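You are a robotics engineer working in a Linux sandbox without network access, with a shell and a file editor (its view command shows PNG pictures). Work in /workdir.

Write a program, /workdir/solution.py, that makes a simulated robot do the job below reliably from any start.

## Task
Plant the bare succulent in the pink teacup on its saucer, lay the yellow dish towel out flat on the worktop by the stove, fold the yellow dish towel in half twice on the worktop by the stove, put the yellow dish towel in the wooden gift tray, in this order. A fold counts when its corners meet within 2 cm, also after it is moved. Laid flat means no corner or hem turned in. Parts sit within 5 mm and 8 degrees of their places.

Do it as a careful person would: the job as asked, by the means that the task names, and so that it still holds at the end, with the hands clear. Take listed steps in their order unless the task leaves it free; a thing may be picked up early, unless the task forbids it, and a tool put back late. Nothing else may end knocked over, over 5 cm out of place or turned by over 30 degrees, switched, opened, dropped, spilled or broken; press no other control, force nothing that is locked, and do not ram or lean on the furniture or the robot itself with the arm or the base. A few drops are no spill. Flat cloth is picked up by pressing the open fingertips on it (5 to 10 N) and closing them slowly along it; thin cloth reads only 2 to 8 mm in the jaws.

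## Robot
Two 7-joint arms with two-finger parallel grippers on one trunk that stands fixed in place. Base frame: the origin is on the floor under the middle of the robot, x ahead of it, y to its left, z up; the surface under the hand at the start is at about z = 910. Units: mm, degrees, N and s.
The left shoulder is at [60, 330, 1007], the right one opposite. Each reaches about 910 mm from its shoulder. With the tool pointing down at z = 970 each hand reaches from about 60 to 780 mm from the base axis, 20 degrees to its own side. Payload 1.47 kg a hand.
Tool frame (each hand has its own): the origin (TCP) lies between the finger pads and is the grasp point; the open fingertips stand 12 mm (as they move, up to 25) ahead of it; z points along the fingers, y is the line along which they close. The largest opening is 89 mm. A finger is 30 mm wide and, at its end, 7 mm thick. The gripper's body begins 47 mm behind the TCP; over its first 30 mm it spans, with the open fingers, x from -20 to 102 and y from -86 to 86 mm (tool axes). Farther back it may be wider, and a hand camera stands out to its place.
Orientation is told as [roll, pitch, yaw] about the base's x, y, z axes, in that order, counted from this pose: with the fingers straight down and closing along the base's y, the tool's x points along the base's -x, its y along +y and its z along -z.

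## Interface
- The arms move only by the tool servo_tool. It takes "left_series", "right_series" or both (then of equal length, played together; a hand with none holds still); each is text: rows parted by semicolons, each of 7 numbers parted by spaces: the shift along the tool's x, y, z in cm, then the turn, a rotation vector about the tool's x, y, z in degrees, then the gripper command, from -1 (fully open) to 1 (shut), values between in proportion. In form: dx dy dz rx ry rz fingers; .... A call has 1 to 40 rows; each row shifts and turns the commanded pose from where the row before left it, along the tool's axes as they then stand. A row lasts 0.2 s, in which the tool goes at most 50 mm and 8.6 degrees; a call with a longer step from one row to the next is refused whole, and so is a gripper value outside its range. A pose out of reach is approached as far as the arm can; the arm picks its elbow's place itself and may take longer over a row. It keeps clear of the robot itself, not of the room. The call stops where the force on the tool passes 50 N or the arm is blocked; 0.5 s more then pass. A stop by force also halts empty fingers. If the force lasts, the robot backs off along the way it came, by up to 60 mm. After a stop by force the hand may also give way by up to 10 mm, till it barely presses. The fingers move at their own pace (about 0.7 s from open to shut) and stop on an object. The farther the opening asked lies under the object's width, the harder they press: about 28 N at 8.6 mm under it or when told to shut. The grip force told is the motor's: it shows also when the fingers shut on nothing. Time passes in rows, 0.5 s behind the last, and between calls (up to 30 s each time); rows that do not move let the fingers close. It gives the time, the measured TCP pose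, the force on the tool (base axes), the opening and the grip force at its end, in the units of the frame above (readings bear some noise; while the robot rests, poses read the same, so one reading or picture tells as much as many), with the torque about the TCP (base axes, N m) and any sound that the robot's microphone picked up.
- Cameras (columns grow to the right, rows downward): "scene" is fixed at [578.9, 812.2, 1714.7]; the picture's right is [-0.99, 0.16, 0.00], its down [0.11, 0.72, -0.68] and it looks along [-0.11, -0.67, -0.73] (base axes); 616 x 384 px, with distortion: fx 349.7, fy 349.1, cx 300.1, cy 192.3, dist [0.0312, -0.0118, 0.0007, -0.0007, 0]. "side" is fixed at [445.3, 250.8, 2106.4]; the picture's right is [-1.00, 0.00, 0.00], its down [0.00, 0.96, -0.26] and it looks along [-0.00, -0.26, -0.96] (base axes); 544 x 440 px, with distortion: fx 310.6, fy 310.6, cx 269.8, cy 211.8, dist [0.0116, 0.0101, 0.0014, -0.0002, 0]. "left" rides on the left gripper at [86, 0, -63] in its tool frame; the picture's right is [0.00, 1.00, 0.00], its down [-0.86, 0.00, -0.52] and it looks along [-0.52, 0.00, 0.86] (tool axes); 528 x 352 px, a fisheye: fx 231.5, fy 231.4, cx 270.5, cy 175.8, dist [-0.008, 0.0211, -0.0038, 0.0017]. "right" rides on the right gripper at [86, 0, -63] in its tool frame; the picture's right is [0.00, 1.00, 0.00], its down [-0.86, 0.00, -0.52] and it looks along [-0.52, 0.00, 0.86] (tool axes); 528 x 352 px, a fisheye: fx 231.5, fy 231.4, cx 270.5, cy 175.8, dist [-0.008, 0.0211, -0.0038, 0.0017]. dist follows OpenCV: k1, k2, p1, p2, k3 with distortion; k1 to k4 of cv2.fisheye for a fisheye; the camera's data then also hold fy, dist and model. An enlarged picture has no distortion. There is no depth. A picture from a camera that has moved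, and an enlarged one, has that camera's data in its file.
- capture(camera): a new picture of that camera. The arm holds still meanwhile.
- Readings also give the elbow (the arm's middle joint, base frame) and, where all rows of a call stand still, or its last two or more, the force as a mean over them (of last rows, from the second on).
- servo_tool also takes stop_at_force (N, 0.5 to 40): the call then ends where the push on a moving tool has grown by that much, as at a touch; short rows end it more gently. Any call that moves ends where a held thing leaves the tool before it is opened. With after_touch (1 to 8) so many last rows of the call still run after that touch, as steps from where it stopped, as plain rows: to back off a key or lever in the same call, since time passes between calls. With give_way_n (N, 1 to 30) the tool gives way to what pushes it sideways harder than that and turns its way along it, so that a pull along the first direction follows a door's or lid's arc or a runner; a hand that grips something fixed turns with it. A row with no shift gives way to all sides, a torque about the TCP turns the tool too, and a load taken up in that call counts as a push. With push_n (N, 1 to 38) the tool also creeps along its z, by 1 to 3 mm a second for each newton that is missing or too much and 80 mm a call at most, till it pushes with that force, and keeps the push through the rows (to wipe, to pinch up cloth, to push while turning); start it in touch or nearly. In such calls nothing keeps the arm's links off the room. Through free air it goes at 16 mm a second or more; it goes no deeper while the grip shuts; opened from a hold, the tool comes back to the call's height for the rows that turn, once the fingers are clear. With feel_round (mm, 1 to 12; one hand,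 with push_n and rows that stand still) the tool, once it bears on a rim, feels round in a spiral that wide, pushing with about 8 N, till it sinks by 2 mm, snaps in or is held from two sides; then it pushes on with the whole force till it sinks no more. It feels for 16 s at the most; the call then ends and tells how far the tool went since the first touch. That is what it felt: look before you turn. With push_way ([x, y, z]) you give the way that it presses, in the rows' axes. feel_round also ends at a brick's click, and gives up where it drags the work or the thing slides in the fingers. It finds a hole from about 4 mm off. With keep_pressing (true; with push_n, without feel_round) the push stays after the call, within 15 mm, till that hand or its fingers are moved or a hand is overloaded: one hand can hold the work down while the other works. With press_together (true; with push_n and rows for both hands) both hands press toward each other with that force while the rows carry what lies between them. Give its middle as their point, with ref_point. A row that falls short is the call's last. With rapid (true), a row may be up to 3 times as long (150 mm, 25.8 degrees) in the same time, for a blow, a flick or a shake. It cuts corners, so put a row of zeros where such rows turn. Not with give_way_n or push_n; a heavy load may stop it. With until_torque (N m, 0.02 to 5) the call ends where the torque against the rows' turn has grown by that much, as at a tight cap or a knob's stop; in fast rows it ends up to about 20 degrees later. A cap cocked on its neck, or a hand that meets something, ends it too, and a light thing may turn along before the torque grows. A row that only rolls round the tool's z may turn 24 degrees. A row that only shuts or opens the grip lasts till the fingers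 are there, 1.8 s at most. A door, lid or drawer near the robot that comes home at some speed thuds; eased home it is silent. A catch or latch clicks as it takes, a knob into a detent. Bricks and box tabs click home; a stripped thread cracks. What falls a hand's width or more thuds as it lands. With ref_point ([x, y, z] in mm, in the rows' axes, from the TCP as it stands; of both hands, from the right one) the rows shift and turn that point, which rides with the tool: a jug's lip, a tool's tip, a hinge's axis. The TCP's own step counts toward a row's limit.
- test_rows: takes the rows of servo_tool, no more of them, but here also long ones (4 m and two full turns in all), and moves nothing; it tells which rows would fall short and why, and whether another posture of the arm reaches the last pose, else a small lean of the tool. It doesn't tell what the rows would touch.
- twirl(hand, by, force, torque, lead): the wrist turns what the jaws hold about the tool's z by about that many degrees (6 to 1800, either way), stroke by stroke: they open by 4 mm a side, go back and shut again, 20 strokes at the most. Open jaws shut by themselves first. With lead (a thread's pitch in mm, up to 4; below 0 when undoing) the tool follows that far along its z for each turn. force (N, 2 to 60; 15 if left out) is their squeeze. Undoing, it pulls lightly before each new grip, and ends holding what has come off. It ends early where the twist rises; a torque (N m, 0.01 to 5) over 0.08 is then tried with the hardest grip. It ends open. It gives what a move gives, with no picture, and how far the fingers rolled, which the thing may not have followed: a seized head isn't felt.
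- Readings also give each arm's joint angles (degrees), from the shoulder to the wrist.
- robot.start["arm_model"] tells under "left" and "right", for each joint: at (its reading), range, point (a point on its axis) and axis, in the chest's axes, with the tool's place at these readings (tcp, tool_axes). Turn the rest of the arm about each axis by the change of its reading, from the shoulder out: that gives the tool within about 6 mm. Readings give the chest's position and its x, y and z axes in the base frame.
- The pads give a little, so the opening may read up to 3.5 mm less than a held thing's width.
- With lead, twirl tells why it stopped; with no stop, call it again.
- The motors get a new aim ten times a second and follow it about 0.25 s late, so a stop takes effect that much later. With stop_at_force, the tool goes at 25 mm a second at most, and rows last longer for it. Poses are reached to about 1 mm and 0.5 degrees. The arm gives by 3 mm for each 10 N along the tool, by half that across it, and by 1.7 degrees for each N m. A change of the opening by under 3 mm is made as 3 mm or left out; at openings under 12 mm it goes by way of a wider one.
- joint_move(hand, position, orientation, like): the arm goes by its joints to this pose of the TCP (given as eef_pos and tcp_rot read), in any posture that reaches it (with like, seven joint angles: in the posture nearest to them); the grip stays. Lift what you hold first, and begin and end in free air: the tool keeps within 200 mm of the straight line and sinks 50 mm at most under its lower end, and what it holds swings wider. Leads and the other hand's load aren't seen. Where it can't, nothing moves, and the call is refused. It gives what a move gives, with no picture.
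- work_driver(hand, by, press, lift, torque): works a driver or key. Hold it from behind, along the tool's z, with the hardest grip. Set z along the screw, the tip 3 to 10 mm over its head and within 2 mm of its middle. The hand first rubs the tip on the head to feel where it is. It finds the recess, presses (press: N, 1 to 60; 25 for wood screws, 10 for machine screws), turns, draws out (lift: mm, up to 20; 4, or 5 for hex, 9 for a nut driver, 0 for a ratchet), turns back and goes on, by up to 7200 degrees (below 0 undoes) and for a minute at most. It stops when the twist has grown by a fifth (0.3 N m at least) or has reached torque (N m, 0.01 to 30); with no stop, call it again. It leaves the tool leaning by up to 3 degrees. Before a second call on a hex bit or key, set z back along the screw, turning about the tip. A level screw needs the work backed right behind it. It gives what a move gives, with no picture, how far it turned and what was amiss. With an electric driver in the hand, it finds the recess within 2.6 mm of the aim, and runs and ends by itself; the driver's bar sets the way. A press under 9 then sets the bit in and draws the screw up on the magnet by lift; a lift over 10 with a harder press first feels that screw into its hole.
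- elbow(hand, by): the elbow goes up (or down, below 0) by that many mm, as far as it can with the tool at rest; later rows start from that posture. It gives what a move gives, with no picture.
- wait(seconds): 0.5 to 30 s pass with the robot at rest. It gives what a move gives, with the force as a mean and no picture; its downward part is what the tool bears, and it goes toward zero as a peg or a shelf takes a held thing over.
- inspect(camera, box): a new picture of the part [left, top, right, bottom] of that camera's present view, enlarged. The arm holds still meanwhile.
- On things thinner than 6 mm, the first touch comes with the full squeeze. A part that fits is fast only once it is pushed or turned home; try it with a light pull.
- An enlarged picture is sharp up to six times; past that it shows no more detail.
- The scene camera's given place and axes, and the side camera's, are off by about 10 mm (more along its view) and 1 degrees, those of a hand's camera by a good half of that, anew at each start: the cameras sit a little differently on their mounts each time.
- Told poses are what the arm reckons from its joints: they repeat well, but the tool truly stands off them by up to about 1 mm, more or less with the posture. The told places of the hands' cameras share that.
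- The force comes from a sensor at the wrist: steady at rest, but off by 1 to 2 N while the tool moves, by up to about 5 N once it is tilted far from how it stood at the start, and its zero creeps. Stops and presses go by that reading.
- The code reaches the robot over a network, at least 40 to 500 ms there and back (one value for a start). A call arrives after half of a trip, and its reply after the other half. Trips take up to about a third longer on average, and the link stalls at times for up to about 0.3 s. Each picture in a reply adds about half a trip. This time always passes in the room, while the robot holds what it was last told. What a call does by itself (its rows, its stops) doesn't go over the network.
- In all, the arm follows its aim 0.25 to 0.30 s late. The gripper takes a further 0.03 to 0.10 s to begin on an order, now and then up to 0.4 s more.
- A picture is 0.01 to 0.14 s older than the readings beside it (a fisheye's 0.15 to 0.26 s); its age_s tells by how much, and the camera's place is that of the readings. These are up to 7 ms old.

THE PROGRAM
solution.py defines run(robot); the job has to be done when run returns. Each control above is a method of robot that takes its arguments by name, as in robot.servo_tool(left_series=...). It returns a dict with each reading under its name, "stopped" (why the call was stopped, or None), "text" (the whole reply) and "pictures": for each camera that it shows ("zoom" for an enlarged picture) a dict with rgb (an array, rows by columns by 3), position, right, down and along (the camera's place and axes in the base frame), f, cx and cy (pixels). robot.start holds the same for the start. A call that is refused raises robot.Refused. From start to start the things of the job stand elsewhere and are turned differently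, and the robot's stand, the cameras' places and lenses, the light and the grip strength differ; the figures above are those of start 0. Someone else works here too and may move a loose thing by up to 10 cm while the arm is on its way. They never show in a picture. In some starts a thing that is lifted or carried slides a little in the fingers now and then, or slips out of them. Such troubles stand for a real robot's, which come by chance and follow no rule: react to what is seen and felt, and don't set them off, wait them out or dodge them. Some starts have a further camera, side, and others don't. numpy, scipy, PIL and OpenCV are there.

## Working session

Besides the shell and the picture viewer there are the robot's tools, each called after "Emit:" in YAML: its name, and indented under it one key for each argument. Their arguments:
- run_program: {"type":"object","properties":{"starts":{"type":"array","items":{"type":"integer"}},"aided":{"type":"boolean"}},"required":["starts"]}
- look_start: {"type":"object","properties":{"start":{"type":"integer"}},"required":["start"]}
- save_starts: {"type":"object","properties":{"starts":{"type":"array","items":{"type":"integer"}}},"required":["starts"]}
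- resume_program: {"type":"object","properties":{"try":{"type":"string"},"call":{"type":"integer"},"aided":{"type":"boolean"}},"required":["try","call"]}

Start 0 reads:
clock: 0.0
left_eef_pos: [368.2, 133.3, 1222.4]
left_tcp_rot: [0.0, 0.0, 0.0]
left_wrist_force: [0.0, 0.0, 0.0]
left_ft_torque: [0.0, 0.0, 0.0]
left_gripper_width: 88.8
left_grip_force: 0.1
left_joint angles: [48.0, -14.4, -11.9, 88.7, -3.1, 105.5, -144.4]
left_elbow: [53.1, 354.9, 1304.2]
right_eef_pos: [334.1, -621.6, 1233.7]
right_tcp_rot: [0.0, 0.0, -0.1]
right_wrist_force: [0.0, 0.0, 0.0]
right_ft_torque: [0.0, 0.0, 0.0]
right_gripper_width: 88.8
right_grip_force: 0.1
right_joint angles: [-34.1, -6.3, -11.2, 78.8, -1.2, 107.4, 134.5]
right_elbow: [70.1, -348.9, 1304.0]
chest position: [-0.0, -0.0, 1006.8]
chest axes: [[1.0, -0.0002, 0.0], [0.0002, 1.0, 0.0], [0.0, 0.0, 1.0]]
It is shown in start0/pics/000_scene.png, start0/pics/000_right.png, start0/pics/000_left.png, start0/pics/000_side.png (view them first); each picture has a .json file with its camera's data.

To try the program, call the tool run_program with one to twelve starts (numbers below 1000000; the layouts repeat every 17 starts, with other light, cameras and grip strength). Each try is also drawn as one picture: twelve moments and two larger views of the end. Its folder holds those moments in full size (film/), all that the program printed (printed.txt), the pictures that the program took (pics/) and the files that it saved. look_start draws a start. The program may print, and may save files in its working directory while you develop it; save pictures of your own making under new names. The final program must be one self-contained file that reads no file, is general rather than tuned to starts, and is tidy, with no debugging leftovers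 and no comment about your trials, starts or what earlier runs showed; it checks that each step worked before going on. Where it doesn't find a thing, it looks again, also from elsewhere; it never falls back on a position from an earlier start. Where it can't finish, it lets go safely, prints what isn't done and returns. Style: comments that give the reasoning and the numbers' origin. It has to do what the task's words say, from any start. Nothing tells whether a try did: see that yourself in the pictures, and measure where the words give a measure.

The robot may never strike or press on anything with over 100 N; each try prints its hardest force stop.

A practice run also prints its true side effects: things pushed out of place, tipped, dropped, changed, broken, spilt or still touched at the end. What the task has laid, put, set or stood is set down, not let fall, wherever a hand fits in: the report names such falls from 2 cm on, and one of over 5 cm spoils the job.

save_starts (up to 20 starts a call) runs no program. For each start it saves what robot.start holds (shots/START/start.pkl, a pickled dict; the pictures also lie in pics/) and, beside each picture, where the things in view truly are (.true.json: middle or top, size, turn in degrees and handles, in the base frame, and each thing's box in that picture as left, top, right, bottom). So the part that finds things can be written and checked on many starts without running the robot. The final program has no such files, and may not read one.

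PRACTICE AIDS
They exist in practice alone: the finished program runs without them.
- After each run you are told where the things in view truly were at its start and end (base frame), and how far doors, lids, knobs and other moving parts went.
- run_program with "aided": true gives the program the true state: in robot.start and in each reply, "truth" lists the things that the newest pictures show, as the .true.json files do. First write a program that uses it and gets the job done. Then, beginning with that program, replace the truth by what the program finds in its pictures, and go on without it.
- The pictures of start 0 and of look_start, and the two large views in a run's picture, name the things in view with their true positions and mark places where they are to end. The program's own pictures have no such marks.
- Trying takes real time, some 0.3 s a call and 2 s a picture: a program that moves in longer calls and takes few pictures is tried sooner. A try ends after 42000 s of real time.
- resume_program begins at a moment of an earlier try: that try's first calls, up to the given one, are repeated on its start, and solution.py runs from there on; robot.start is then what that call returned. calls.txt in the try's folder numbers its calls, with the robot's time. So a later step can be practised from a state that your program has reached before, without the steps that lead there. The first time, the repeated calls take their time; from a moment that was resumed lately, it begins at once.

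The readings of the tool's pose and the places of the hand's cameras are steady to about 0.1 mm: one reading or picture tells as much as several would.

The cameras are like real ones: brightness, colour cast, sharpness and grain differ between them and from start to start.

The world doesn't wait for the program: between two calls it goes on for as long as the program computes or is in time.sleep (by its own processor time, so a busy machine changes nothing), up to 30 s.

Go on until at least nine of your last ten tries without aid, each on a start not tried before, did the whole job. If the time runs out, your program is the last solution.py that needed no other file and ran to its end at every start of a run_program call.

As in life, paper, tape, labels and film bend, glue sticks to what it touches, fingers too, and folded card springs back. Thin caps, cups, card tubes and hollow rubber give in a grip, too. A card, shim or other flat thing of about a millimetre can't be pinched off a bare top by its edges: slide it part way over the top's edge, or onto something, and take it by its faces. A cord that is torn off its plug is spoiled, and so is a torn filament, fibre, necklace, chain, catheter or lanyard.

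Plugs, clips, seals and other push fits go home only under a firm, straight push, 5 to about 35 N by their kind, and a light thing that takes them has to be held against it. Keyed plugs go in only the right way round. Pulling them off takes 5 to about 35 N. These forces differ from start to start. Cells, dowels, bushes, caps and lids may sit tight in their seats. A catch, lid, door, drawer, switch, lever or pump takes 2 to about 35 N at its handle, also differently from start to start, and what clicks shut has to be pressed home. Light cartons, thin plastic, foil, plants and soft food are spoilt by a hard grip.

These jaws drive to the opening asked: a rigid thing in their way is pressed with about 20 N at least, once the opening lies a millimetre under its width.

```bash
cd /workdir; ls -laR . | head -50; cat start0/pics/*.json; nproc; free -g; python3 -c "import cv2, numpy, scipy; print(cv2.__version__, numpy.__version__, scipy.__version__)"
```

```text
.:
total 16
drwxr-xr-x  4 agent agent 4096 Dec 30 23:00 .
drwxr-xr-x 22 root  root  4096 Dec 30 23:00 ..
drwxr-xr-x  2 agent agent 4096 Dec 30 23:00 pics
drwxr-xr-x  3 agent agent 4096 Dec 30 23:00 start0

./pics:
total 8
drwxr-xr-x 2 agent agent 4096 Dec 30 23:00 .
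drwxr-xr-x 4 agent agent 4096 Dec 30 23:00 ..

./start0:
total 12
drwxr-xr-x 3 agent agent 4096 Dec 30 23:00 .
drwxr-xr-x 4 agent agent 4096 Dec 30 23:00 ..
drwxr-xr-x 2 agent agent 4096 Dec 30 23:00 pics

./start0/pics:
total 1168
drwxr-xr-x 2 agent agent   4096 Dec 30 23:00 .
drwxr-xr-x 3 agent agent   4096 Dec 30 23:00 ..
-rw-r--r-- 1 agent agent    266 Jan  1  1970 000_left.json
-rw-r--r-- 1 agent agent 286454 Jan  1  1970 000_left.png
-rw-r--r-- 1 agent agent    271 Jan  1  1970 000_right.json
-rw-r--r-- 1 agent agent 249979 Jan  1  1970 000_right.png
-rw-r--r-- 1 agent agent    275 Jan  1  1970 000_scene.json
-rw-r--r-- 1 agent agent 325305 Jan  1  1970 000_scene.png
-rw-r--r-- 1 agent agent    269 Jan  1  1970 000_side.json
-rw-r--r-- 1 agent agent 302981 Jan  1  1970 000_side.png
{"position": [281.5, 133.5, 1285.3], "right": [0.0004, 1.0, -0.0], "down": [0.8572, -0.0003, 0.515], "along": [0.515, -0.0003, -0.8572], "f": 231.5, "cx": 270.5, "cy": 175.8, "fy": 231.4, "dist": [-0.008, 0.0211, -0.0038, 0.0017], "model": "fisheye", "age_s": 0.174}{"position": [246.7, -620.2, 1297.1], "right": [0.0013, 1.0, 0.0001], "down": [0.8565, -0.0011, 0.5162], "along": [0.5162, -0.0005, -0.8565], "f": 231.5, "cx": 270.5, "cy": 175.8, "fy": 231.4, "dist": [-0.008, 0.0211, -0.0038, 0.0017], "model": "fisheye", "age_s": 0.223}{"position": [578.9, 812.2, 1714.7], "right": [-0.9877, 0.1561, 0.0], "down": [0.1145, 0.7245, -0.6797], "along": [-0.1061, -0.6714, -0.7335], "f": 349.7, "cx": 300.1, "cy": 192.3, "fy": 349.1, "dist": [0.0312, -0.0118, 0.0007, -0.0007, 0], "model": "radial", "age_s": 0.032}{"position": [445.3, 250.8, 2106.4], "right": [-1.0, 0.0012, 0.0], "down": [0.0012, 0.965, -0.2622], "along": [-0.0003, -0.2622, -0.965], "f": 310.6, "cx": 269.8, "cy": 211.8, "fy": 310.6, "dist":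 [0.0116, 0.0101, 0.0014, -0.0002, 0], "model": "radial", "age_s": 0.054}2
               total        used        free      shared  buff/cache   available
Mem:               3           0           3           0           0           3
Swap:              0           0           0
4.12.0 2.3.5 1.16.1
```

View /workdir/start0/pics/000_scene.png

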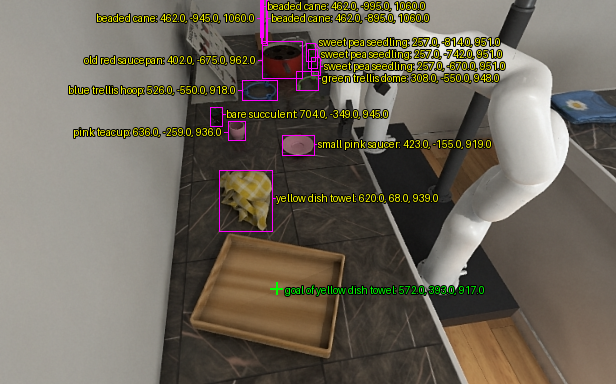

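View /workdir/start0/pics/000_side.png

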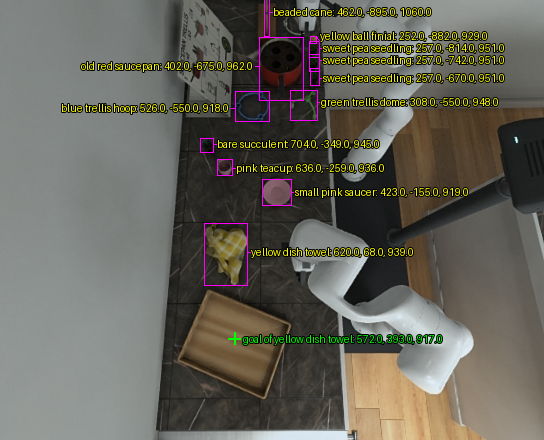

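View /workdir/start0/pics/000_left.png

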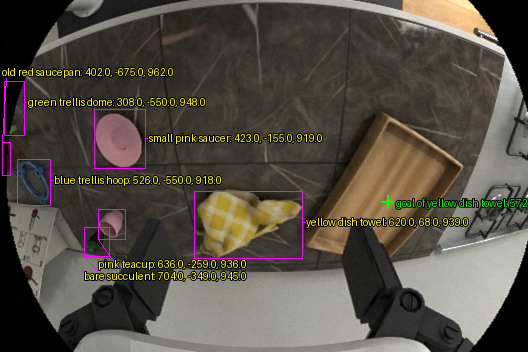

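View /workdir/start0/pics/000_right.png

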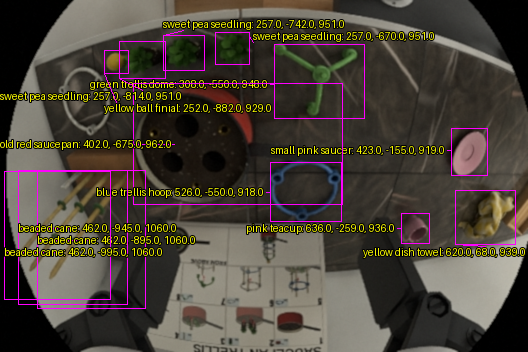

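Emit:
save_starts:
  starts: [0,1,2,3,4,5,6,7,8,9,10,11,12,13,14,15,16]

```text
shots/0: start.pkl, pics/000_scene.true.json, pics/000_right.true.json, pics/000_left.true.json, pics/000_side.true.json
shots/1: start.pkl, pics/000_scene.true.json, pics/000_right.true.json, pics/000_left.true.json, pics/000_side.true.json
shots/2: start.pkl, pics/000_scene.true.json, pics/000_right.true.json, pics/000_left.true.json, pics/000_side.true.json
shots/3: start.pkl, pics/000_scene.true.json, pics/000_right.true.json, pics/000_left.true.json, pics/000_side.true.json
shots/4: start.pkl, pics/000_scene.true.json, pics/000_right.true.json, pics/000_left.true.json, pics/000_side.true.json
shots/5: start.pkl, pics/000_scene.true.json, pics/000_right.true.json, pics/000_left.true.json, pics/000_side.true.json
shots/6: start.pkl, pics/000_scene.true.json, pics/000_right.true.json, pics/000_left.true.json, pics/000_side.true.json
shots/7: start.pkl, pics/000_scene.true.json, pics/000_right.true.json, pics/000_left.true.json, pics/000_side.true.json
shots/8: start.pkl, pics/000_scene.true.json, pics/000_right.true.json, pics/000_left.true.json, pics/000_side.true.json
shots/9: start.pkl, pics/000_scene.true.json, pics/000_right.true.json, pics/000_left.true.json, pics/000_side.true.json
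shots/10: start.pkl, pics/000_scene.true.json, pics/000_right.true.json, pics/000_left.true.json, pics/000_side.true.json
shots/11: start.pkl, pics/000_scene.true.json, pics/000_right.true.json, pics/000_left.true.json, pics/000_side.true.json
shots/12: start.pkl, pics/000_scene.true.json, pics/000_right.true.json, pics/000_left.true.json, pics/000_side.true.json
shots/13: start.pkl, pics/000_scene.true.json, pics/000_right.true.json, pics/000_left.true.json, pics/000_side.true.json
shots/14: start.pkl, pics/000_scene.true.json, pics/000_right.true.json, pics/000_left.true.json, pics/000_side.true.json
shots/15: start.pkl, pics/000_scene.true.json, pics/000_right.true.json, pics/000_left.true.json, pics/000_side.true.json
shots/16: start.pkl, pics/000_scene.true.json, pics/000_right.true.json, pics/000_left.true.json, pics/000_side.true.json
```

```bash
cd /workdir; ls -la shots/0 shots/0/pics; cat shots/0/pics/000_side.true.json; python3 -c "
import pickle
d=pickle.load(open('shots/0/start.pkl','rb'))
for k,v in d.items():
    if k=='pictures':
        for c,p in v.items():
            print(c,{a:(b.shape if a=='rgb' else b) for a,b in p.items()})
    else: print(k,repr(v))
"
```

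```text
shots/0:
total 2504
drwxr-xr-x  3 agent agent    4096 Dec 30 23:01 .
drwxr-xr-x 19 agent agent    4096 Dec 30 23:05 ..
drwxr-xr-x  2 agent agent    4096 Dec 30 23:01 pics
-rw-r--r--  1 agent agent 2548296 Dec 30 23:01 start.pkl

shots/0/pics:
total 1144
drwxr-xr-x 2 agent agent   4096 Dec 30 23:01 .
drwxr-xr-x 3 agent agent   4096 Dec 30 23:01 ..
-rw-r--r-- 1 agent agent    266 Jan  1  1970 000_left.json
-rw-r--r-- 1 agent agent 284400 Jan  1  1970 000_left.png
-rw-r--r-- 1 agent agent   2636 Jan  1  1970 000_left.true.json
-rw-r--r-- 1 agent agent    271 Jan  1  1970 000_right.json
-rw-r--r-- 1 agent agent 234367 Jan  1  1970 000_right.png
-rw-r--r-- 1 agent agent   2808 Jan  1  1970 000_right.true.json
-rw-r--r-- 1 agent agent    275 Jan  1  1970 000_scene.json
-rw-r--r-- 1 agent agent 311830 Jan  1  1970 000_scene.png
-rw-r--r-- 1 agent agent   2805 Jan  1  1970 000_scene.true.json
-rw-r--r-- 1 agent agent    269 Jan  1  1970 000_side.json
-rw-r--r-- 1 agent agent 289459 Jan  1  1970 000_side.png
-rw-r--r-- 1 agent agent   2781 Jan  1  1970 000_side.true.json
{"time_s": 0.0, "things": [{"name": "small pink saucer", "centre": [423.0, -155.0, 919.0], "size": [113.0, 113.0, 18.0], "yaw": -49.0, "tilt": 0, "foot_top_z": [910.0, 928.0], "box": [262, 179, 291, 205]}, {"name": "pink teacup", "centre": [636.0, -259.0, 936.0], "size": [72.0, 54.0, 52.0], "yaw": -49.0, "tilt": 0, "foot_top_z": [910.0, 962.0], "box": [217, 159, 232, 175]}, {"name": "bare succulent", "centre": [704.0, -349.0, 945.0], "size": [48.0, 48.0, 70.0], "yaw": -71.0, "tilt": 0, "foot_top_z": [910.0, 980.0], "box": [200, 138, 213, 152]}, {"name": "yellow dish towel", "centre": [620.0, 68.0, 939.0], "corners": [[695.0, 86.0, 929.0], [582.0, 206.0, 922.0], [539.0, 27.0, 937.0], [676.0, -35.0, 911.0]],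 "top_z": 998.0, "own_corners": [[582.0, 206.0, 922.0], [647.0, 153.0, 911.0], [676.0, -35.0, 911.0], [571.0, 126.0, 948.0]], "lies_open": 0.17, "box": [204, 223, 247, 285]}, {"name": "worktop by the stove", "top": [510.0, 0.0, 910.0], "size": [1322.0, 624.0], "yaw": -90.0}, {"name": "tray", "top": [572.0, 393.0, 917.0], "size": [236.0, 306.0], "yaw": -112.0}, {"name": "green trellis dome", "centre": [308.0, -550.0, 948.0], "size": [129.0, 114.0, 76.0], "yaw": -90.0, "tilt": 0, "foot_top_z": [910.0, 986.0], "box": [290, 90, 317, 120]}, {"name": "sweet pea seedling", "centre": [257.0, -670.0, 951.0], "size": [39.0, 39.0, 82.0], "yaw": -90.0, "tilt": 0, "foot_top_z": [910.0, 992.0], "box": [310, 68, 319, 85]}, {"name": "old red saucepan", "centre": [402.0, -675.0, 962.0], "size": [314.0, 183.0, 105.0], "yaw": -90.0, "tilt": 0, "foot_top_z": [910.0, 1015.0], "box": [259, 37, 303, 100]}, {"name": "sweet pea seedling", "centre": [257.0, -742.0, 951.0], "size": [39.0, 39.0, 82.0], "yaw": -90.0, "tilt": 0, "foot_top_z": [910.0, 992.0], "box": [309, 54, 319, 71]}, {"name": "beaded cane", "centre": [462.0, -895.0, 1060.0], "size": [22.0, 22.0, 290.0], "yaw": -90.0, "tilt": 0, "foot_top_z": [915.0, 1205.0], "box": [264, -17, 269, 36]}, {"name": "sweet pea seedling", "centre": [257.0, -814.0, 951.0], "size": [39.0, 39.0, 82.0], "yaw": -90.0, "tilt": 0, "foot_top_z": [910.0, 992.0], "box": [309, 41, 319, 57]}, {"name": "blue trellis hoop", "centre": [526.0, -550.0, 918.0], "size": [137.0, 144.0, 16.0], "yaw": -90.0, "tilt": 0, "foot_top_z": [910.0, 926.0], "box": [235, 91, 269, 121]}, {"name": "beaded cane", "centre": [462.0, -945.0, 1060.0], "size": [22.0, 22.0, 290.0], "yaw": -90.0, "tilt": 0, "foot_top_z": [915.0, 1205.0]}, {"name": "yellow ball finial", "centre": [252.0, -882.0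, 929.0], "size": [30.0, 30.0, 39.0], "yaw": -90.0, "tilt": 0, "foot_top_z": [910.0, 949.0], "box": [310, 36, 316, 43]}, {"name": "beaded cane", "centre": [462.0, -995.0, 1060.0], "size": [22.0, 22.0, 290.0], "yaw": -90.0, "tilt": 0, "foot_top_z": [915.0, 1205.0]}]}stopped None
text 'clock: 0.0\nleft_eef_pos: [368.2, 133.3, 1222.4]\nleft_tcp_rot: [0.0, 0.0, 0.0]\nleft_wrist_force: [0.0, 0.0, 0.0]\nleft_ft_torque: [0.0, 0.0, 0.0]\nleft_gripper_width: 88.8\nleft_grip_force: 0.1\nleft_joint angles: [48.0, -14.4, -11.9, 88.7, -3.1, 105.5, -144.4]\nleft_elbow: [53.1, 354.9, 1304.2]\nright_eef_pos: [334.1, -621.6, 1233.7]\nright_tcp_rot: [0.0, 0.0, -0.1]\nright_wrist_force: [0.0, 0.0, 0.0]\nright_ft_torque: [0.0, 0.0, 0.0]\nright_gripper_width: 88.8\nright_grip_force: 0.1\nright_joint angles: [-34.1, -6.3, -11.2, 78.8, -1.2, 107.4, 134.5]\nright_elbow: [70.1, -348.9, 1304.0]\nchest position: [-0.0, -0.0, 1006.8]\nchest axes: [[1.0, -0.0002, 0.0], [0.0002, 1.0, 0.0], [0.0, 0.0, 1.0]]'
clock 0.0
left_eef_pos [368.2, 133.3, 1222.4]
left_tcp_rot [0.0, 0.0, 0.0]
left_wrist_force [0.0, 0.0, 0.0]
left_ft_torque [0.0, 0.0, 0.0]
left_gripper_width 88.8
left_grip_force 0.1
left_joint angles [48.0, -14.4, -11.9, 88.7, -3.1, 105.5, -144.4]
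left_elbow [53.1, 354.9, 1304.2]
right_eef_pos [334.1, -621.6, 1233.7]
right_tcp_rot [0.0, 0.0, -0.1]
right_wrist_force [0.0, 0.0, 0.0]
right_ft_torque [0.0, 0.0, 0.0]
right_gripper_width 88.8
right_grip_force 0.1
right_joint angles [-34.1, -6.3, -11.2, 78.8, -1.2, 107.4, 134.5]
right_elbow [70.1, -348.9, 1304.0]
chest position [-0.0, -0.0, 1006.8]
chest axes [[1.0, -0.0002, 0.0], [0.0002, 1.0, 0.0], [0.0, 0.0, 1.0]]
scene {'position': array([ 578.9,  812.2, 1714.7]), 'right': array([-0.9877,  0.1561,  0.    ]), 'down': array([ 0.1145,  0.7245, -0.6797]), 'along': array([-0.1061, -0.6714, -0.7335]), 'f': 349.7, 'cx': 300.1, 'cy': 192.3, 'fy': 349.1, 'dist': array([ 0.0312, -0.0118,  0.0007, -0.0007,  0.    ]), 'model': 'radial', 'age_s': 0.032, 'rgb': (384, 616, 3)}
right {'position': array([ 246.7, -620.2, 1297.1]), 'right': array([1.3e-03, 1.0e+00, 1.0e-04]), 'down': array([ 0.8565, -0.0011,  0.5162]), 'along': array([ 5.162e-01, -5.000e-04, -8.565e-01]), 'f': 231.5, 'cx': 270.5, 'cy': 175.8, 'fy': 231.4, 'dist': array([-0.008 ,  0.0211, -0.0038,  0.0017]), 'model': 'fisheye', 'age_s': 0.223, 'rgb': (352, 528, 3)}
left {'position': array([ 281.5,  133.5, 1285.3]), 'right': array([ 4.e-04,  1.e+00, -0.e+00]), 'down': array([ 8.572e-01, -3.000e-04,  5.150e-01]), 'along': array([ 5.150e-01, -3.000e-04, -8.572e-01]), 'f': 231.5, 'cx': 270.5, 'cy': 175.8, 'fy': 231.4, 'dist': array([-0.008 ,  0.0211, -0.0038,  0.0017]), 'model': 'fisheye', 'age_s': 0.174, 'rgb': (352, 528, 3)}
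side {'position': array([ 445.3,  250.8, 2106.4]), 'right': array([-1.    ,  0.0012,  0.    ]), 'down': array([ 0.0012,  0.965 , -0.2622]), 'along': array([-3.000e-04, -2.622e-01, -9.650e-01]), 'f': 310.6, 'cx': 269.8, 'cy': 211.8, 'fy': 310.6, 'dist': array([ 0.0116,  0.0101,  0.0014, -0.0002,  0.    ]), 'model': 'radial', 'age_s': 0.054, 'rgb': (440, 544, 3)}
arm_model {'left': {'at': [47.96, -14.43, -11.87, 88.69, -3.05, 105.45, -144.38], 'range': [[-175.0, 175.0], [-116.0, 118.0], [-175.0, 175.0], [-3.0, 181.0], [-175.0, 175.0], [-95.0, 178.0], [-175.0, 175.0]], 'point': [[60.0, 330.0, 0.0], [60.0, 330.0, 0.0], [11.1, 384.2, 283.8], [52.4, 354.5, 296.6], [306.4, 177.4, 462.2], [306.4, 177.4, 462.2], [368.1, 133.2, 365.2]], 'axis': [[0.0, 0.0, -1.0], [0.7427, 0.6696, 0.0], [0.1669, -0.1851, -0.9684], [0.5935, 0.8032, -0.0513], [-0.7834, 0.5618, -0.2659], [0.5828, 0.8126, 0.0001], [0.0004, -0.0004, 1.0]], 'slides': [False, False, False, False, False, False, False], 'tcp': [368.1, 133.2, 215.4], 'tool_axes': [[-1.0, 0.0004, 0.0004], [0.0004, 1.0, 0.0004], [-0.0004, 0.0004, -1.0]]}, 'right': {'at': [-34.11, -6.33, -11.2, 78.79, -1.24, 107.4, 134.47], 'range': [[-175.0, 175.0], [-116.0, 118.0], [-175.0, 175.0], [-3.0, 181.0], [-175.0, 175.0], [-95.0, 178.0], [-175.0, 175.0]], 'point': [[60.0, -330.0, 0.0], [60.0, -330.0, 0.0], [33.3, -311.9, 291.2], [69.9, -349.0, 296.9], [281.0, -567.3, 473.3], [281.0, -567.3, 473.3], [334.2, -621.6, 376.4]], 'axis': [[0.0, 0.0, 1.0], [0.5608, 0.828, 0.0], [-0.0913, 0.0618, 0.9939], [0.71, 0.7039, 0.0214], [0.6672, -0.6821, 0.2993], [0.7147, 0.6994, 0.0008], [0.0007, 0.0004, -1.0]], 'slides': [False, False, False, False, False, False, False], 'tcp': [334.3, -621.5, 226.6], 'tool_axes': [[-1.0, 0.0015, -0.0007], [0.0015, 1.0, 0.0004], [0.0007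, 0.0004, -1.0]]}}
```

```bash
cd /workdir; cat > summ.py <<'E'
import pickle,json,sys,glob,os
for s in map(int,sys.argv[1:]):
    d=pickle.load(open(f'shots/{s}/start.pkl','rb'))
    print('---',s,list(d['pictures']),d['left_eef_pos'],d['left_tcp_rot'],d['right_eef_pos'],d['right_tcp_rot'],d['chest position'], d['pictures']['scene']['position'], d['pictures'].get('side',{}).get('position'))
    seen={}
    for f in glob.glob(f'shots/{s}/pics/*.true.json'):
        for t in json.load(open(f))['things']:
            k=t['name']+str(t.get('centre',t.get('top')))
            t.pop('box',None)
            seen[k]=t
    oth=[]
    for k,t in sorted(seen.items()):
        if any(w in k for w in ['pink','succ','towel','work','tray']):
            print('  ',{a:b for a,b in t.items() if a not in('foot_top_z',)})
        else: oth.append((t['name'],t.get('centre',t.get('top'))))
    print('   others',[(n[:12],[int(x) for x in c[:2]]) for n,c in oth])
E
python3 summ.py 0 1 2 3 4 5 6 7 8 9 10 11 12 13 14 15 16
```

```text
--- 0 ['scene', 'right', 'left', 'side'] [368.2, 133.3, 1222.4] [0.0, 0.0, 0.0] [334.1, -621.6, 1233.7] [0.0, 0.0, -0.1] [-0.0, -0.0, 1006.8] [ 578.9  812.2 1714.7] [ 445.3  250.8 2106.4]
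   {'name': 'bare succulent', 'centre': [704.0, -349.0, 945.0], 'size': [48.0, 48.0, 70.0], 'yaw': -71.0, 'tilt': 0}
   {'name': 'pink teacup', 'centre': [636.0, -259.0, 936.0], 'size': [72.0, 54.0, 52.0], 'yaw': -49.0, 'tilt': 0}
   {'name': 'small pink saucer', 'centre': [423.0, -155.0, 919.0], 'size': [113.0, 113.0, 18.0], 'yaw': -49.0, 'tilt': 0}
   {'name': 'tray', 'top': [572.0, 393.0, 917.0], 'size': [236.0, 306.0], 'yaw': -112.0}
   {'name': 'worktop by the stove', 'top': [510.0, 0.0, 910.0], 'size': [1322.0, 624.0], 'yaw': -90.0}
   {'name': 'yellow dish towel', 'centre': [620.0, 68.0, 939.0], 'corners': [[695.0, 86.0, 929.0], [582.0, 206.0, 922.0], [539.0, 27.0, 937.0], [676.0, -35.0, 911.0]], 'top_z': 998.0, 'own_corners': [[582.0, 206.0, 922.0], [647.0, 153.0, 911.0], [676.0, -35.0, 911.0], [571.0, 126.0, 948.0]], 'lies_open': 0.17}
   others [('beaded cane', [462, -895]), ('beaded cane', [462, -945]), ('beaded cane', [462, -995]), ('blue trellis', [526, -550]), ('green trelli', [308, -550]), ('old red sauc', [402, -675]), ('sweet pea se', [257, -670]), ('sweet pea se', [257, -742]), ('sweet pea se', [257, -814]), ('yellow ball ', [252, -882])]
--- 1 ['scene', 'right', 'left', 'side'] [320.0, 14.6, 1199.4] [0.0, 0.0, 0.0] [221.5, -696.5, 1222.3] [0.0, 0.0, 0.2] [0.1, -0.1, 1007.0] [-114.6 -409.7 1884.2] [ 678.7 -309.9 2101.8]
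   {'name': 'bare succulent', 'centre': [730.0, -616.0, 945.0], 'size': [48.0, 48.0, 70.0], 'yaw': 131.0, 'tilt': 0}
   {'name': 'pink teacup', 'centre': [690.0, -453.0, 936.0], 'size': [72.0, 54.0, 52.0], 'yaw': -128.0, 'tilt': 0}
   {'name': 'small pink saucer', 'centre': [522.0, -450.0, 919.0], 'size': [113.0, 113.0, 18.0], 'yaw': 119.0, 'tilt': 0}
   {'name': 'tray', 'top': [636.0, 195.0, 917.0], 'size': [236.0, 306.0], 'yaw': -94.0}
   {'name': 'worktop by the stove', 'top': [510.0, -200.0, 910.0], 'size': [1322.0, 624.0], 'yaw': -90.0}
   {'name': 'yellow dish towel', 'centre': [606.0, -141.0, 936.0], 'corners': [[683.0, -128.0, 934.0], [568.0, 1.0, 926.0], [500.0, -166.0, 926.0], [660.0, -254.0, 918.0]], 'top_z': 984.0, 'own_corners': [[568.0, 1.0, 926.0], [646.0, -67.0, 914.0], [600.0, -250.0, 912.0], [579.0, -76.0, 953.0]], 'lies_open': 0.19}
   others [('blue trellis', [526, -750]), ('green trelli', [308, -750]), ('old red sauc', [402, -875]), ('sweet pea se', [257, -1014]), ('sweet pea se', [257, -870]), ('sweet pea se', [257, -942])]
--- 2 ['scene', 'right', 'left', 'side'] [293.2, 131.1, 1266.8] [0.1, 0.0, 0.0] [289.7, -513.2, 1237.2] [0.0, 0.0, 0.0] [0.1, 0.0, 1006.9] [ 579.2 -833.9 1634.8] [ 634.8 -193.  2096.4]
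   {'name': 'bare succulent', 'centre': [731.0, -265.0, 945.0], 'size': [48.0, 48.0, 70.0], 'yaw': 56.0, 'tilt': 0}
   {'name': 'pink teacup', 'centre': [634.0, -30.0, 936.0], 'size': [72.0, 54.0, 52.0], 'yaw': 103.0, 'tilt': 0}
   {'name': 'small pink saucer', 'centre': [418.0, -210.0, 919.0], 'size': [113.0, 113.0, 18.0], 'yaw': -13.0, 'tilt': 0}
   {'name': 'tray', 'top': [492.0, 491.0, 917.0], 'size': [236.0, 306.0], 'yaw': -96.0}
   {'name': 'worktop by the stove', 'top': [510.0, 100.0, 910.0], 'size': [1322.0, 624.0], 'yaw': -90.0}
   {'name': 'yellow dish towel', 'centre': [704.0, 117.0, 937.0], 'corners': [[790.0, 119.0, 976.0], [592.0, 218.0, 916.0], [626.0, 34.0, 928.0], [799.0, 38.0, 912.0]], 'top_z': 1000.0, 'own_corners': [[592.0, 218.0, 916.0], [687.0, 194.0, 911.0], [765.0, 19.0, 911.0], [649.0, 173.0, 952.0]], 'lies_open': 0.19}
   others [('beaded cane', [462, -795]), ('beaded cane', [462, -845]), ('blue trellis', [526, -450]), ('green trelli', [308, -450]), ('old red sauc', [402, -575]), ('sweet pea se', [257, -570]), ('sweet pea se', [257, -642]), ('sweet pea se', [257, -714]), ('yellow ball ', [252, -782])]
--- 3 ['scene', 'right', 'left', 'side'] [374.2, 115.4, 1244.0] [0.0, 0.0, 0.0] [327.1, -329.8, 1229.0] [0.0, 0.1, 0.1] [0.0, 0.0, 1007.0] [ 663.   814.4 1647.4] [ 675.7   -4.3 2048.5]
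   {'name': 'bare succulent', 'centre': [657.0, -434.0, 945.0], 'size': [48.0, 48.0, 70.0], 'yaw': 106.0, 'tilt': 0}
   {'name': 'pink teacup', 'centre': [682.0, -174.0, 936.0], 'size': [72.0, 54.0, 52.0], 'yaw': 177.0, 'tilt': 0}
   {'name': 'small pink saucer', 'centre': [609.0, -307.0, 919.0], 'size': [113.0, 113.0, 18.0], 'yaw': -119.0, 'tilt': 0}
   {'name': 'tray', 'top': [496.0, 391.0, 917.0], 'size': [236.0, 306.0], 'yaw': -96.0}
   {'name': 'wooden gift tray', 'centre': [496.0, 391.0, 930.0], 'size': [250.0, 320.0, 40.0], 'yaw': -96.0, 'tilt': 0}
   {'name': 'worktop by the stove', 'top': [510.0, 0.0, 910.0], 'size': [1322.0, 624.0], 'yaw': -90.0}
   {'name': 'yellow dish towel', 'centre': [588.0, -21.0, 935.0], 'corners': [[707.0, -87.0, 911.0], [554.0, 75.0, 923.0], [465.0, 30.0, 925.0], [693.0, -127.0, 911.0]], 'top_z': 983.0, 'own_corners': [[465.0, 30.0, 925.0], [568.0, 74.0, 912.0], [693.0, -127.0, 911.0], [529.0, 4.0, 932.0]], 'lies_open': 0.2}
   others [('blue trellis', [526, -550]), ('green trelli', [308, -550])]
--- 4 ['scene', 'right', 'left', 'side'] [377.6, 103.6, 1211.9] [0.0, -0.1, 0.0] [334.1, -202.1, 1264.0] [0.1, -0.1, 0.2] [-0.1, 0.1, 1006.9] [ 309.3 -792.4 1641.8] [ 306.8  123.4 2106.6]
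   {'name': 'bare succulent', 'centre': [684.0, -448.0, 945.0], 'size': [48.0, 48.0, 70.0], 'yaw': -152.0, 'tilt': 0}
   {'name': 'pink teacup', 'centre': [663.0, -267.0, 936.0], 'size': [72.0, 54.0, 52.0], 'yaw': -63.0, 'tilt': 0}
   {'name': 'small pink saucer', 'centre': [536.0, -353.0, 919.0], 'size': [113.0, 113.0, 18.0], 'yaw': -81.0, 'tilt': 0}
   {'name': 'tray', 'top': [535.0, 471.0, 917.0], 'size': [236.0, 306.0], 'yaw': -83.0}
   {'name': 'worktop by the stove', 'top': [510.0, 0.0, 910.0], 'size': [1322.0, 624.0], 'yaw': -90.0}
   {'name': 'yellow dish towel', 'centre': [559.0, -6.0, 933.0], 'corners': [[617.0, 39.0, 927.0], [477.0, 102.0, 922.0], [469.0, -58.0, 911.0], [613.0, -117.0, 911.0]], 'top_z': 983.0, 'own_corners': [[477.0, 102.0, 922.0], [572.0, 69.0, 923.0], [613.0, -117.0, 911.0], [497.0, 37.0, 946.0]], 'lies_open': 0.19}
   others []
--- 5 ['scene', 'right', 'left', 'side'] [371.4, 122.3, 1211.7] [-0.1, 0.0, 0.1] [357.8, -158.1, 1255.2] [0.1, 0.0, 0.1] [-0.1, 0.0, 1006.9] [ 522.7  972.6 1624.7] [ 377.7  290.4 2081.8]
   {'name': 'bare succulent', 'centre': [443.0, -350.0, 945.0], 'size': [48.0, 48.0, 70.0], 'yaw': 54.0, 'tilt': 0}
   {'name': 'pink teacup', 'centre': [673.0, -338.0, 936.0], 'size': [72.0, 54.0, 52.0], 'yaw': -73.0, 'tilt': 0}
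   {'name': 'small pink saucer', 'centre': [478.0, -195.0, 919.0], 'size': [113.0, 113.0, 18.0], 'yaw': -143.0, 'tilt': 0}
   {'name': 'tray', 'top': [524.0, 473.0, 917.0], 'size': [236.0, 306.0], 'yaw': -102.0}
   {'name': 'worktop by the stove', 'top': [510.0, 0.0, 910.0], 'size': [1322.0, 624.0], 'yaw': -90.0}
   {'name': 'yellow dish towel', 'centre': [697.0, 7.0, 936.0], 'corners': [[789.0, -67.0, 911.0], [771.0, 45.0, 916.0], [591.0, 99.0, 918.0], [636.0, -62.0, 927.0]], 'top_z': 990.0, 'own_corners': [[591.0, 99.0, 918.0], [681.0, 80.0, 913.0], [789.0, -67.0, 911.0], [615.0, 38.0, 945.0]], 'lies_open': 0.17}
   others []
--- 6 ['scene', 'right', 'left', 'side'] [378.2, 99.7, 1237.4] [0.1, 0.0, -0.1] [228.9, -569.7, 1246.7] [0.1, -0.2, -0.1] [0.1, -0.0, 1007.1] [ 619.9  722.9 1801.2] [ 614.3 -103.8 2134.8]
   {'name': 'bare succulent', 'centre': [765.0, -419.0, 945.0], 'size': [48.0, 48.0, 70.0], 'yaw': -141.0, 'tilt': 0}
   {'name': 'pink teacup', 'centre': [706.0, -235.0, 936.0], 'size': [72.0, 54.0, 52.0], 'yaw': 177.0, 'tilt': 0}
   {'name': 'small pink saucer', 'centre': [573.0, -280.0, 919.0], 'size': [113.0, 113.0, 18.0], 'yaw': -95.0, 'tilt': 0}
   {'name': 'tray', 'top': [552.0, 305.0, 917.0], 'size': [236.0, 306.0], 'yaw': -117.0}
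   {'name': 'wooden gift tray', 'centre': [552.0, 305.0, 930.0], 'size': [250.0, 320.0, 40.0], 'yaw': -117.0, 'tilt': 0}
   {'name': 'worktop by the stove', 'top': [510.0, -100.0, 910.0], 'size': [1322.0, 624.0], 'yaw': -90.0}
   {'name': 'yellow dish towel', 'centre': [598.0, -93.0, 933.0], 'corners': [[717.0, -140.0, 933.0], [492.0, 3.0, 922.0], [517.0, -162.0, 923.0], [667.0, -211.0, 911.0]], 'top_z': 976.0, 'own_corners': [[492.0, 3.0, 922.0], [610.0, -12.0, 911.0], [667.0, -211.0, 911.0], [542.0, -77.0, 965.0]], 'lies_open': 0.23}
   others [('blue trellis', [526, -650]), ('green trelli', [308, -650]), ('old red sauc', [402, -775]), ('sweet pea se', [257, -770]), ('sweet pea se', [257, -842])]
--- 7 ['scene', 'right', 'left', 'side'] [315.6, 56.5, 1263.5] [0.0, -0.1, -0.1] [247.8, -556.1, 1284.1] [0.0, 0.0, 0.0] [-0.1, -0.1, 1007.0] [ 683.1 -775.7 1791.6] [ 619.4  304.6 2073.5]
   {'name': 'bare succulent', 'centre': [644.0, -418.0, 945.0], 'size': [48.0, 48.0, 70.0], 'yaw': 96.0, 'tilt': 0}
   {'name': 'pink teacup', 'centre': [670.0, -246.0, 936.0], 'size': [72.0, 54.0, 52.0], 'yaw': 99.0, 'tilt': 0}
   {'name': 'small pink saucer', 'centre': [514.0, -314.0, 919.0], 'size': [113.0, 113.0, 18.0], 'yaw': -150.0, 'tilt': 0}
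   {'name': 'tray', 'top': [516.0, 366.0, 917.0], 'size': [236.0, 306.0], 'yaw': -96.0}
   {'name': 'worktop by the stove', 'top': [510.0, 0.0, 910.0], 'size': [1322.0, 624.0], 'yaw': -90.0}
   {'name': 'yellow dish towel', 'centre': [607.0, -28.0, 936.0], 'corners': [[693.0, -35.0, 932.0], [576.0, 88.0, 926.0], [508.0, -65.0, 917.0], [630.0, -159.0, 911.0]], 'top_z': 988.0, 'own_corners': [[554.0, 73.0, 924.0], [644.0, 48.0, 928.0], [630.0, -159.0, 911.0], [563.0, 46.0, 941.0]], 'lies_open': 0.18}
   others [('green trelli', [308, -550]), ('old red sauc', [402, -675]), ('sweet pea se', [257, -670]), ('sweet pea se', [257, -742]), ('sweet pea se', [257, -814])]
--- 8 ['scene', 'right', 'left', 'side'] [310.8, 77.3, 1239.4] [0.0, 0.0, 0.0] [359.6, -154.6, 1239.6] [0.0, 0.0, 0.0] [-0.0, 0.0, 1007.0] [ 671.1 -506.  1846.4] [ 662.8  251.6 1991.4]
   {'name': 'bare succulent', 'centre': [475.0, -354.0, 945.0], 'size': [48.0, 48.0, 70.0], 'yaw': -77.0, 'tilt': 0}
   {'name': 'pink teacup', 'centre': [727.0, -345.0, 936.0], 'size': [72.0, 54.0, 52.0], 'yaw': -78.0, 'tilt': 0}
   {'name': 'small pink saucer', 'centre': [561.0, -138.0, 919.0], 'size': [113.0, 113.0, 18.0], 'yaw': -61.0, 'tilt': 0}
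   {'name': 'tray', 'top': [564.0, 311.0, 917.0], 'size': [236.0, 306.0], 'yaw': -96.0}
   {'name': 'worktop by the stove', 'top': [510.0, 0.0, 910.0], 'size': [1322.0, 624.0], 'yaw': -90.0}
   {'name': 'yellow dish towel', 'centre': [707.0, 34.0, 934.0], 'corners': [[815.0, -34.0, 911.0], [821.0, 67.0, 948.0], [575.0, 76.0, 917.0], [626.0, -36.0, 922.0]], 'top_z': 985.0, 'own_corners': [[575.0, 76.0, 917.0], [676.0, 116.0, 926.0], [815.0, -34.0, 911.0], [635.0, 67.0, 951.0]], 'lies_open': 0.22}
   others []
--- 9 ['scene', 'right', 'left', 'side'] [312.2, 73.9, 1284.5] [0.0, -0.1, 0.1] [300.4, -650.3, 1235.5] [0.0, 0.1, 0.0] [0.0, -0.1, 1007.0] [  -2.8 -557.4 1883.8] [ 547.5  -19.7 2130.7]
   {'name': 'bare succulent', 'centre': [692.0, -499.0, 945.0], 'size': [48.0, 48.0, 70.0], 'yaw': 149.0, 'tilt': 0}
   {'name': 'pink teacup', 'centre': [699.0, -249.0, 936.0], 'size': [72.0, 54.0, 52.0], 'yaw': -146.0, 'tilt': 0}
   {'name': 'small pink saucer', 'centre': [497.0, -260.0, 919.0], 'size': [113.0, 113.0, 18.0], 'yaw': -95.0, 'tilt': 0}
   {'name': 'tray', 'top': [499.0, 310.0, 917.0], 'size': [236.0, 306.0], 'yaw': -84.0}
   {'name': 'worktop by the stove', 'top': [510.0, -50.0, 910.0], 'size': [1322.0, 624.0], 'yaw': -90.0}
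   {'name': 'yellow dish towel', 'centre': [605.0, -54.0, 935.0], 'corners': [[717.0, -89.0, 936.0], [531.0, 64.0, 937.0], [506.0, -101.0, 911.0], [672.0, -165.0, 913.0]], 'top_z': 985.0, 'own_corners': [[531.0, 64.0, 937.0], [625.0, 32.0, 911.0], [653.0, -172.0, 911.0], [575.0, 33.0, 944.0]], 'lies_open': 0.22}
   others [('beaded cane', [462, -945]), ('beaded cane', [462, -995]), ('blue trellis', [526, -600]), ('green trelli', [308, -600]), ('old red sauc', [402, -725]), ('sweet pea se', [257, -720]), ('sweet pea se', [257, -792]), ('sweet pea se', [257, -864]), ('yellow ball ', [252, -932])]
--- 10 ['scene', 'right', 'left', 'side'] [377.1, 105.6, 1213.6] [0.0, 0.0, -0.1] [303.4, -246.6, 1256.0] [0.0, 0.2, 0.2] [0.1, -0.1, 1007.1] [ 667.2 -696.  1640. ] [ 673.   257.7 1953.4]
   {'name': 'bare succulent', 'centre': [549.0, -412.0, 945.0], 'size': [48.0, 48.0, 70.0], 'yaw': -107.0, 'tilt': 0}
   {'name': 'pink teacup', 'centre': [644.0, -234.0, 936.0], 'size': [72.0, 54.0, 52.0], 'yaw': -96.0, 'tilt': 0}
   {'name': 'small pink saucer', 'centre': [373.0, -348.0, 919.0], 'size': [113.0, 113.0, 18.0], 'yaw': -127.0, 'tilt': 0}
   {'name': 'tray', 'top': [618.0, 326.0, 917.0], 'size': [236.0, 306.0], 'yaw': -78.0}
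   {'name': 'wooden gift tray', 'centre': [618.0, 326.0, 930.0], 'size': [250.0, 320.0, 40.0], 'yaw': -78.0, 'tilt': 0}
   {'name': 'worktop by the stove', 'top': [510.0, -50.0, 910.0], 'size': [1322.0, 624.0], 'yaw': -90.0}
   {'name': 'yellow dish towel', 'centre': [610.0, -88.0, 935.0], 'corners': [[716.0, -96.0, 944.0], [514.0, 22.0, 914.0], [530.0, -135.0, 912.0], [703.0, -181.0, 929.0]], 'top_z': 985.0, 'own_corners': [[514.0, 22.0, 914.0], [599.0, -12.0, 911.0], [706.0, -175.0, 911.0], [541.0, -45.0, 950.0]], 'lies_open': 0.19}
   others []
--- 11 ['scene', 'right', 'left', 'side'] [353.5, 168.5, 1250.5] [0.0, 0.0, 0.0] [474.3, -638.3, 1163.8] [0.0, 0.0, 0.0] [-0.0, 0.0, 1007.0] [ 516.  -736.1 1921.6] [ 496.  -167.5 2198.2]
   {'name': 'bare succulent', 'centre': [625.0, -257.0, 945.0], 'size': [48.0, 48.0, 70.0], 'yaw': -15.0, 'tilt': 0}
   {'name': 'pink teacup', 'centre': [714.0, -118.0, 936.0], 'size': [72.0, 54.0, 52.0], 'yaw': -39.0, 'tilt': 0}
   {'name': 'small pink saucer', 'centre': [480.0, -69.0, 919.0], 'size': [113.0, 113.0, 18.0], 'yaw': 14.0, 'tilt': 0}
   {'name': 'tray', 'top': [567.0, 504.0, 917.0], 'size': [236.0, 306.0], 'yaw': -117.0}
   {'name': 'worktop by the stove', 'top': [510.0, 100.0, 910.0], 'size': [1322.0, 624.0], 'yaw': -90.0}
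   {'name': 'yellow dish towel', 'centre': [609.0, 65.0, 934.0], 'corners': [[685.0, 79.0, 925.0], [550.0, 209.0, 920.0], [504.0, 7.0, 914.0], [675.0, -37.0, 916.0]], 'top_z': 987.0, 'own_corners': [[550.0, 209.0, 920.0], [635.0, 139.0, 911.0], [649.0, -49.0, 911.0], [567.0, 116.0, 917.0]], 'lies_open': 0.2}
   others [('beaded cane', [462, -795]), ('beaded cane', [462, -845]), ('beaded cane', [462, -895]), ('blue trellis', [526, -450]), ('cane rack', [462, -870]), ('old red sauc', [402, -575]), ('sweet pea se', [257, -570]), ('sweet pea se', [257, -642]), ('sweet pea se', [257, -714]), ('trellis leaf', [716, -610])]
--- 12 ['scene', 'right', 'left', 'side'] [372.9, 119.2, 1199.5] [0.0, 0.0, -0.1] [325.9, -629.5, 1202.4] [0.0, 0.0, 0.0] [-0.2, 0.1, 1007.0] [ 492.8  847.5 1678.3] [ 386.   298.9 2090.5]
   {'name': 'bare succulent', 'centre': [705.0, -343.0, 945.0], 'size': [48.0, 48.0, 70.0], 'yaw': -154.0, 'tilt': 0}
   {'name': 'pink teacup', 'centre': [581.0, -180.0, 936.0], 'size': [72.0, 54.0, 52.0], 'yaw': 122.0, 'tilt': 0}
   {'name': 'small pink saucer', 'centre': [567.0, -317.0, 919.0], 'size': [113.0, 113.0, 18.0], 'yaw': -161.0, 'tilt': 0}
   {'name': 'tray', 'top': [577.0, 433.0, 917.0], 'size': [236.0, 306.0], 'yaw': -92.0}
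   {'name': 'worktop by the stove', 'top': [510.0, 0.0, 910.0], 'size': [1322.0, 624.0], 'yaw': -90.0}
   {'name': 'yellow dish towel', 'centre': [564.0, -43.0, 930.0], 'corners': [[639.0, 0.0, 945.0], [512.0, 102.0, 913.0], [444.0, -108.0, 912.0], [609.0, -161.0, 945.0]], 'top_z': 978.0, 'own_corners': [[512.0, 102.0, 913.0], [591.0, 41.0, 911.0], [551.0, -136.0, 911.0], [444.0, -108.0, 912.0]], 'lies_open': 0.25}
   others [('beaded cane', [462, -895]), ('beaded cane', [462, -945]), ('beaded cane', [462, -995]), ('blue trellis', [526, -550]), ('green trelli', [308, -550]), ('old red sauc', [402, -675]), ('sweet pea se', [257, -670]), ('sweet pea se', [257, -742]), ('sweet pea se', [257, -814]), ('yellow ball ', [252, -882])]
--- 13 ['scene', 'right', 'left', 'side'] [314.5, 61.0, 1270.9] [0.0, 0.1, -0.1] [227.8, -570.2, 1248.3] [0.1, 0.0, -0.2] [-0.0, 0.1, 1007.0] [ 360.8 -752.5 1848. ] [ 671.5   31.1 2123.1]
   {'name': 'bare succulent', 'centre': [714.0, -408.0, 945.0], 'size': [48.0, 48.0, 70.0], 'yaw': 171.0, 'tilt': 0}
   {'name': 'pink teacup', 'centre': [651.0, -232.0, 936.0], 'size': [72.0, 54.0, 52.0], 'yaw': -117.0, 'tilt': 0}
   {'name': 'small pink saucer', 'centre': [445.0, -308.0, 919.0], 'size': [113.0, 113.0, 18.0], 'yaw': 28.0, 'tilt': 0}
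   {'name': 'tray', 'top': [602.0, 372.0, 917.0], 'size': [236.0, 306.0], 'yaw': -85.0}
   {'name': 'worktop by the stove', 'top': [510.0, -100.0, 910.0], 'size': [1322.0, 624.0], 'yaw': -90.0}
   {'name': 'yellow dish towel', 'centre': [602.0, -50.0, 932.0], 'corners': [[655.0, 45.0, 922.0], [566.0, 96.0, 932.0], [493.0, -58.0, 925.0], [692.0, -167.0, 911.0]], 'top_z': 980.0, 'own_corners': [[566.0, 96.0, 932.0], [646.0, 34.0, 911.0], [612.0, -161.0, 911.0], [607.0, -49.0, 967.0]], 'lies_open': 0.21}
   others [('blue trellis', [526, -650]), ('green trelli', [308, -650]), ('old red sauc', [402, -775]), ('sweet pea se', [257, -770]), ('sweet pea se', [257, -842])]
--- 14 ['scene', 'right', 'left', 'side'] [366.0, 136.5, 1254.9] [0.0, 0.0, -0.1] [252.6, -551.9, 1279.3] [0.1, 0.0, 0.0] [0.0, -0.1, 1007.0] [ 536.1 -796.2 1806.9] [ 691.7  281.8 2100. ]
   {'name': 'bare succulent', 'centre': [694.0, -392.0, 945.0], 'size': [48.0, 48.0, 70.0], 'yaw': -165.0, 'tilt': 0}
   {'name': 'pink teacup', 'centre': [710.0, -205.0, 936.0], 'size': [72.0, 54.0, 52.0], 'yaw': 29.0, 'tilt': 0}
   {'name': 'small pink saucer', 'centre': [530.0, -300.0, 919.0], 'size': [113.0, 113.0, 18.0], 'yaw': -102.0, 'tilt': 0}
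   {'name': 'tray', 'top': [566.0, 410.0, 917.0], 'size': [236.0, 306.0], 'yaw': -92.0}
   {'name': 'worktop by the stove', 'top': [510.0, 0.0, 910.0], 'size': [1322.0, 624.0], 'yaw': -90.0}
   {'name': 'yellow dish towel', 'centre': [658.0, 31.0, 936.0], 'corners': [[777.0, 14.0, 945.0], [548.0, 137.0, 911.0], [586.0, -20.0, 947.0], [727.0, -74.0, 911.0]], 'top_z': 986.0, 'own_corners': [[548.0, 137.0, 911.0], [660.0, 102.0, 911.0], [727.0, -74.0, 911.0], [605.0, 76.0, 954.0]], 'lies_open': 0.19}
   others [('green trelli', [308, -550]), ('old red sauc', [402, -675]), ('sweet pea se', [257, -670]), ('sweet pea se', [257, -742]), ('sweet pea se', [257, -814])]
--- 15 ['scene', 'right', 'left', 'side'] [366.3, 138.8, 1185.2] [0.0, 0.0, 0.0] [338.7, -617.9, 1207.6] [0.1, 0.0, 0.0] [0.1, -0.1, 1006.9] [ 485.7 1034.6 2056.6] [ 434.5 -246.1 2135.5]
   {'name': 'bare succulent', 'centre': [704.0, -326.0, 945.0], 'size': [48.0, 48.0, 70.0], 'yaw': 126.0, 'tilt': 0}
   {'name': 'pink teacup', 'centre': [701.0, -228.0, 936.0], 'size': [72.0, 54.0, 52.0], 'yaw': -105.0, 'tilt': 0}
   {'name': 'small pink saucer', 'centre': [486.0, -186.0, 919.0], 'size': [113.0, 113.0, 18.0], 'yaw': -130.0, 'tilt': 0}
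   {'name': 'tray', 'top': [616.0, 467.0, 917.0], 'size': [236.0, 306.0], 'yaw': -94.0}
   {'name': 'worktop by the stove', 'top': [510.0, 0.0, 910.0], 'size': [1322.0, 624.0], 'yaw': -90.0}
   {'name': 'yellow dish towel', 'centre': [654.0, -12.0, 933.0], 'corners': [[792.0, -45.0, 911.0], [543.0, 88.0, 917.0], [576.0, -74.0, 941.0], [745.0, -106.0, 911.0]], 'top_z': 973.0, 'own_corners': [[543.0, 88.0, 917.0], [650.0, 83.0, 927.0], [745.0, -106.0, 911.0], [625.0, 52.0, 961.0]], 'lies_open': 0.21}
   others [('beaded cane', [462, -895]), ('beaded cane', [462, -945]), ('beaded cane', [462, -995]), ('blue trellis', [526, -550]), ('green trelli', [308, -550]), ('old red sauc', [402, -675]), ('sweet pea se', [257, -670]), ('sweet pea se', [257, -742]), ('sweet pea se', [257, -814]), ('yellow ball ', [252, -882])]
--- 16 ['scene', 'right', 'left', 'side'] [284.4, 148.0, 1292.8] [0.0, 0.0, -0.1] [282.1, -522.3, 1271.2] [0.0, 0.0, 0.0] [0.0, 0.1, 1007.2] [ 352.9 -550.7 1968.8] [ 377.6  210.4 2153.1]
   {'name': 'bare succulent', 'centre': [637.0, -277.0, 945.0], 'size': [48.0, 48.0, 70.0], 'yaw': -174.0, 'tilt': 0}
   {'name': 'pink teacup', 'centre': [688.0, -170.0, 936.0], 'size': [72.0, 54.0, 52.0], 'yaw': -91.0, 'tilt': 0}
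   {'name': 'small pink saucer', 'centre': [427.0, -133.0, 919.0], 'size': [113.0, 113.0, 18.0], 'yaw': 146.0, 'tilt': 0}
   {'name': 'tray', 'top': [542.0, 518.0, 917.0], 'size': [236.0, 306.0], 'yaw': -92.0}
   {'name': 'worktop by the stove', 'top': [510.0, 50.0, 910.0], 'size': [1322.0, 624.0], 'yaw': -90.0}
   {'name': 'yellow dish towel', 'centre': [699.0, 71.0, 936.0], 'corners': [[809.0, 52.0, 928.0], [665.0, 151.0, 926.0], [565.0, 125.0, 931.0], [776.0, -11.0, 911.0]], 'top_z': 991.0, 'own_corners': [[565.0, 125.0, 931.0], [665.0, 151.0, 926.0], [776.0, -11.0, 911.0], [623.0, 106.0, 959.0]], 'lies_open': 0.18}
   others [('beaded cane', [462, -845]), ('blue trellis', [526, -500]), ('green trelli', [308, -500]), ('old red sauc', [402, -625]), ('sweet pea se', [257, -620]), ('sweet pea se', [257, -692]), ('sweet pea se', [257, -764])]
```

```bash
cd /workdir; mkdir -p v; python3 -c "
from PIL import Image,ImageDraw
for cam,w,h in (('scene',616,384),('side',544,440),('left',528,352)):
  for part,rng in (('a',range(0,9)),('b',range(9,17))):
    M=Image.new('RGB',(w*3,h*3))
    for i,s in enumerate(rng):
        try: im=Image.open(f'shots/{s}/pics/000_{cam}.png').convert('RGB')
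        except: continue
        ImageDraw.Draw(im).text((5,5),str(s),fill=(255,0,0))
        M.paste(im,((i%3)*w,(i//3)*h))
    M.save(f'v/{cam}_{part}.png')
"
```

```text
(no output)
```

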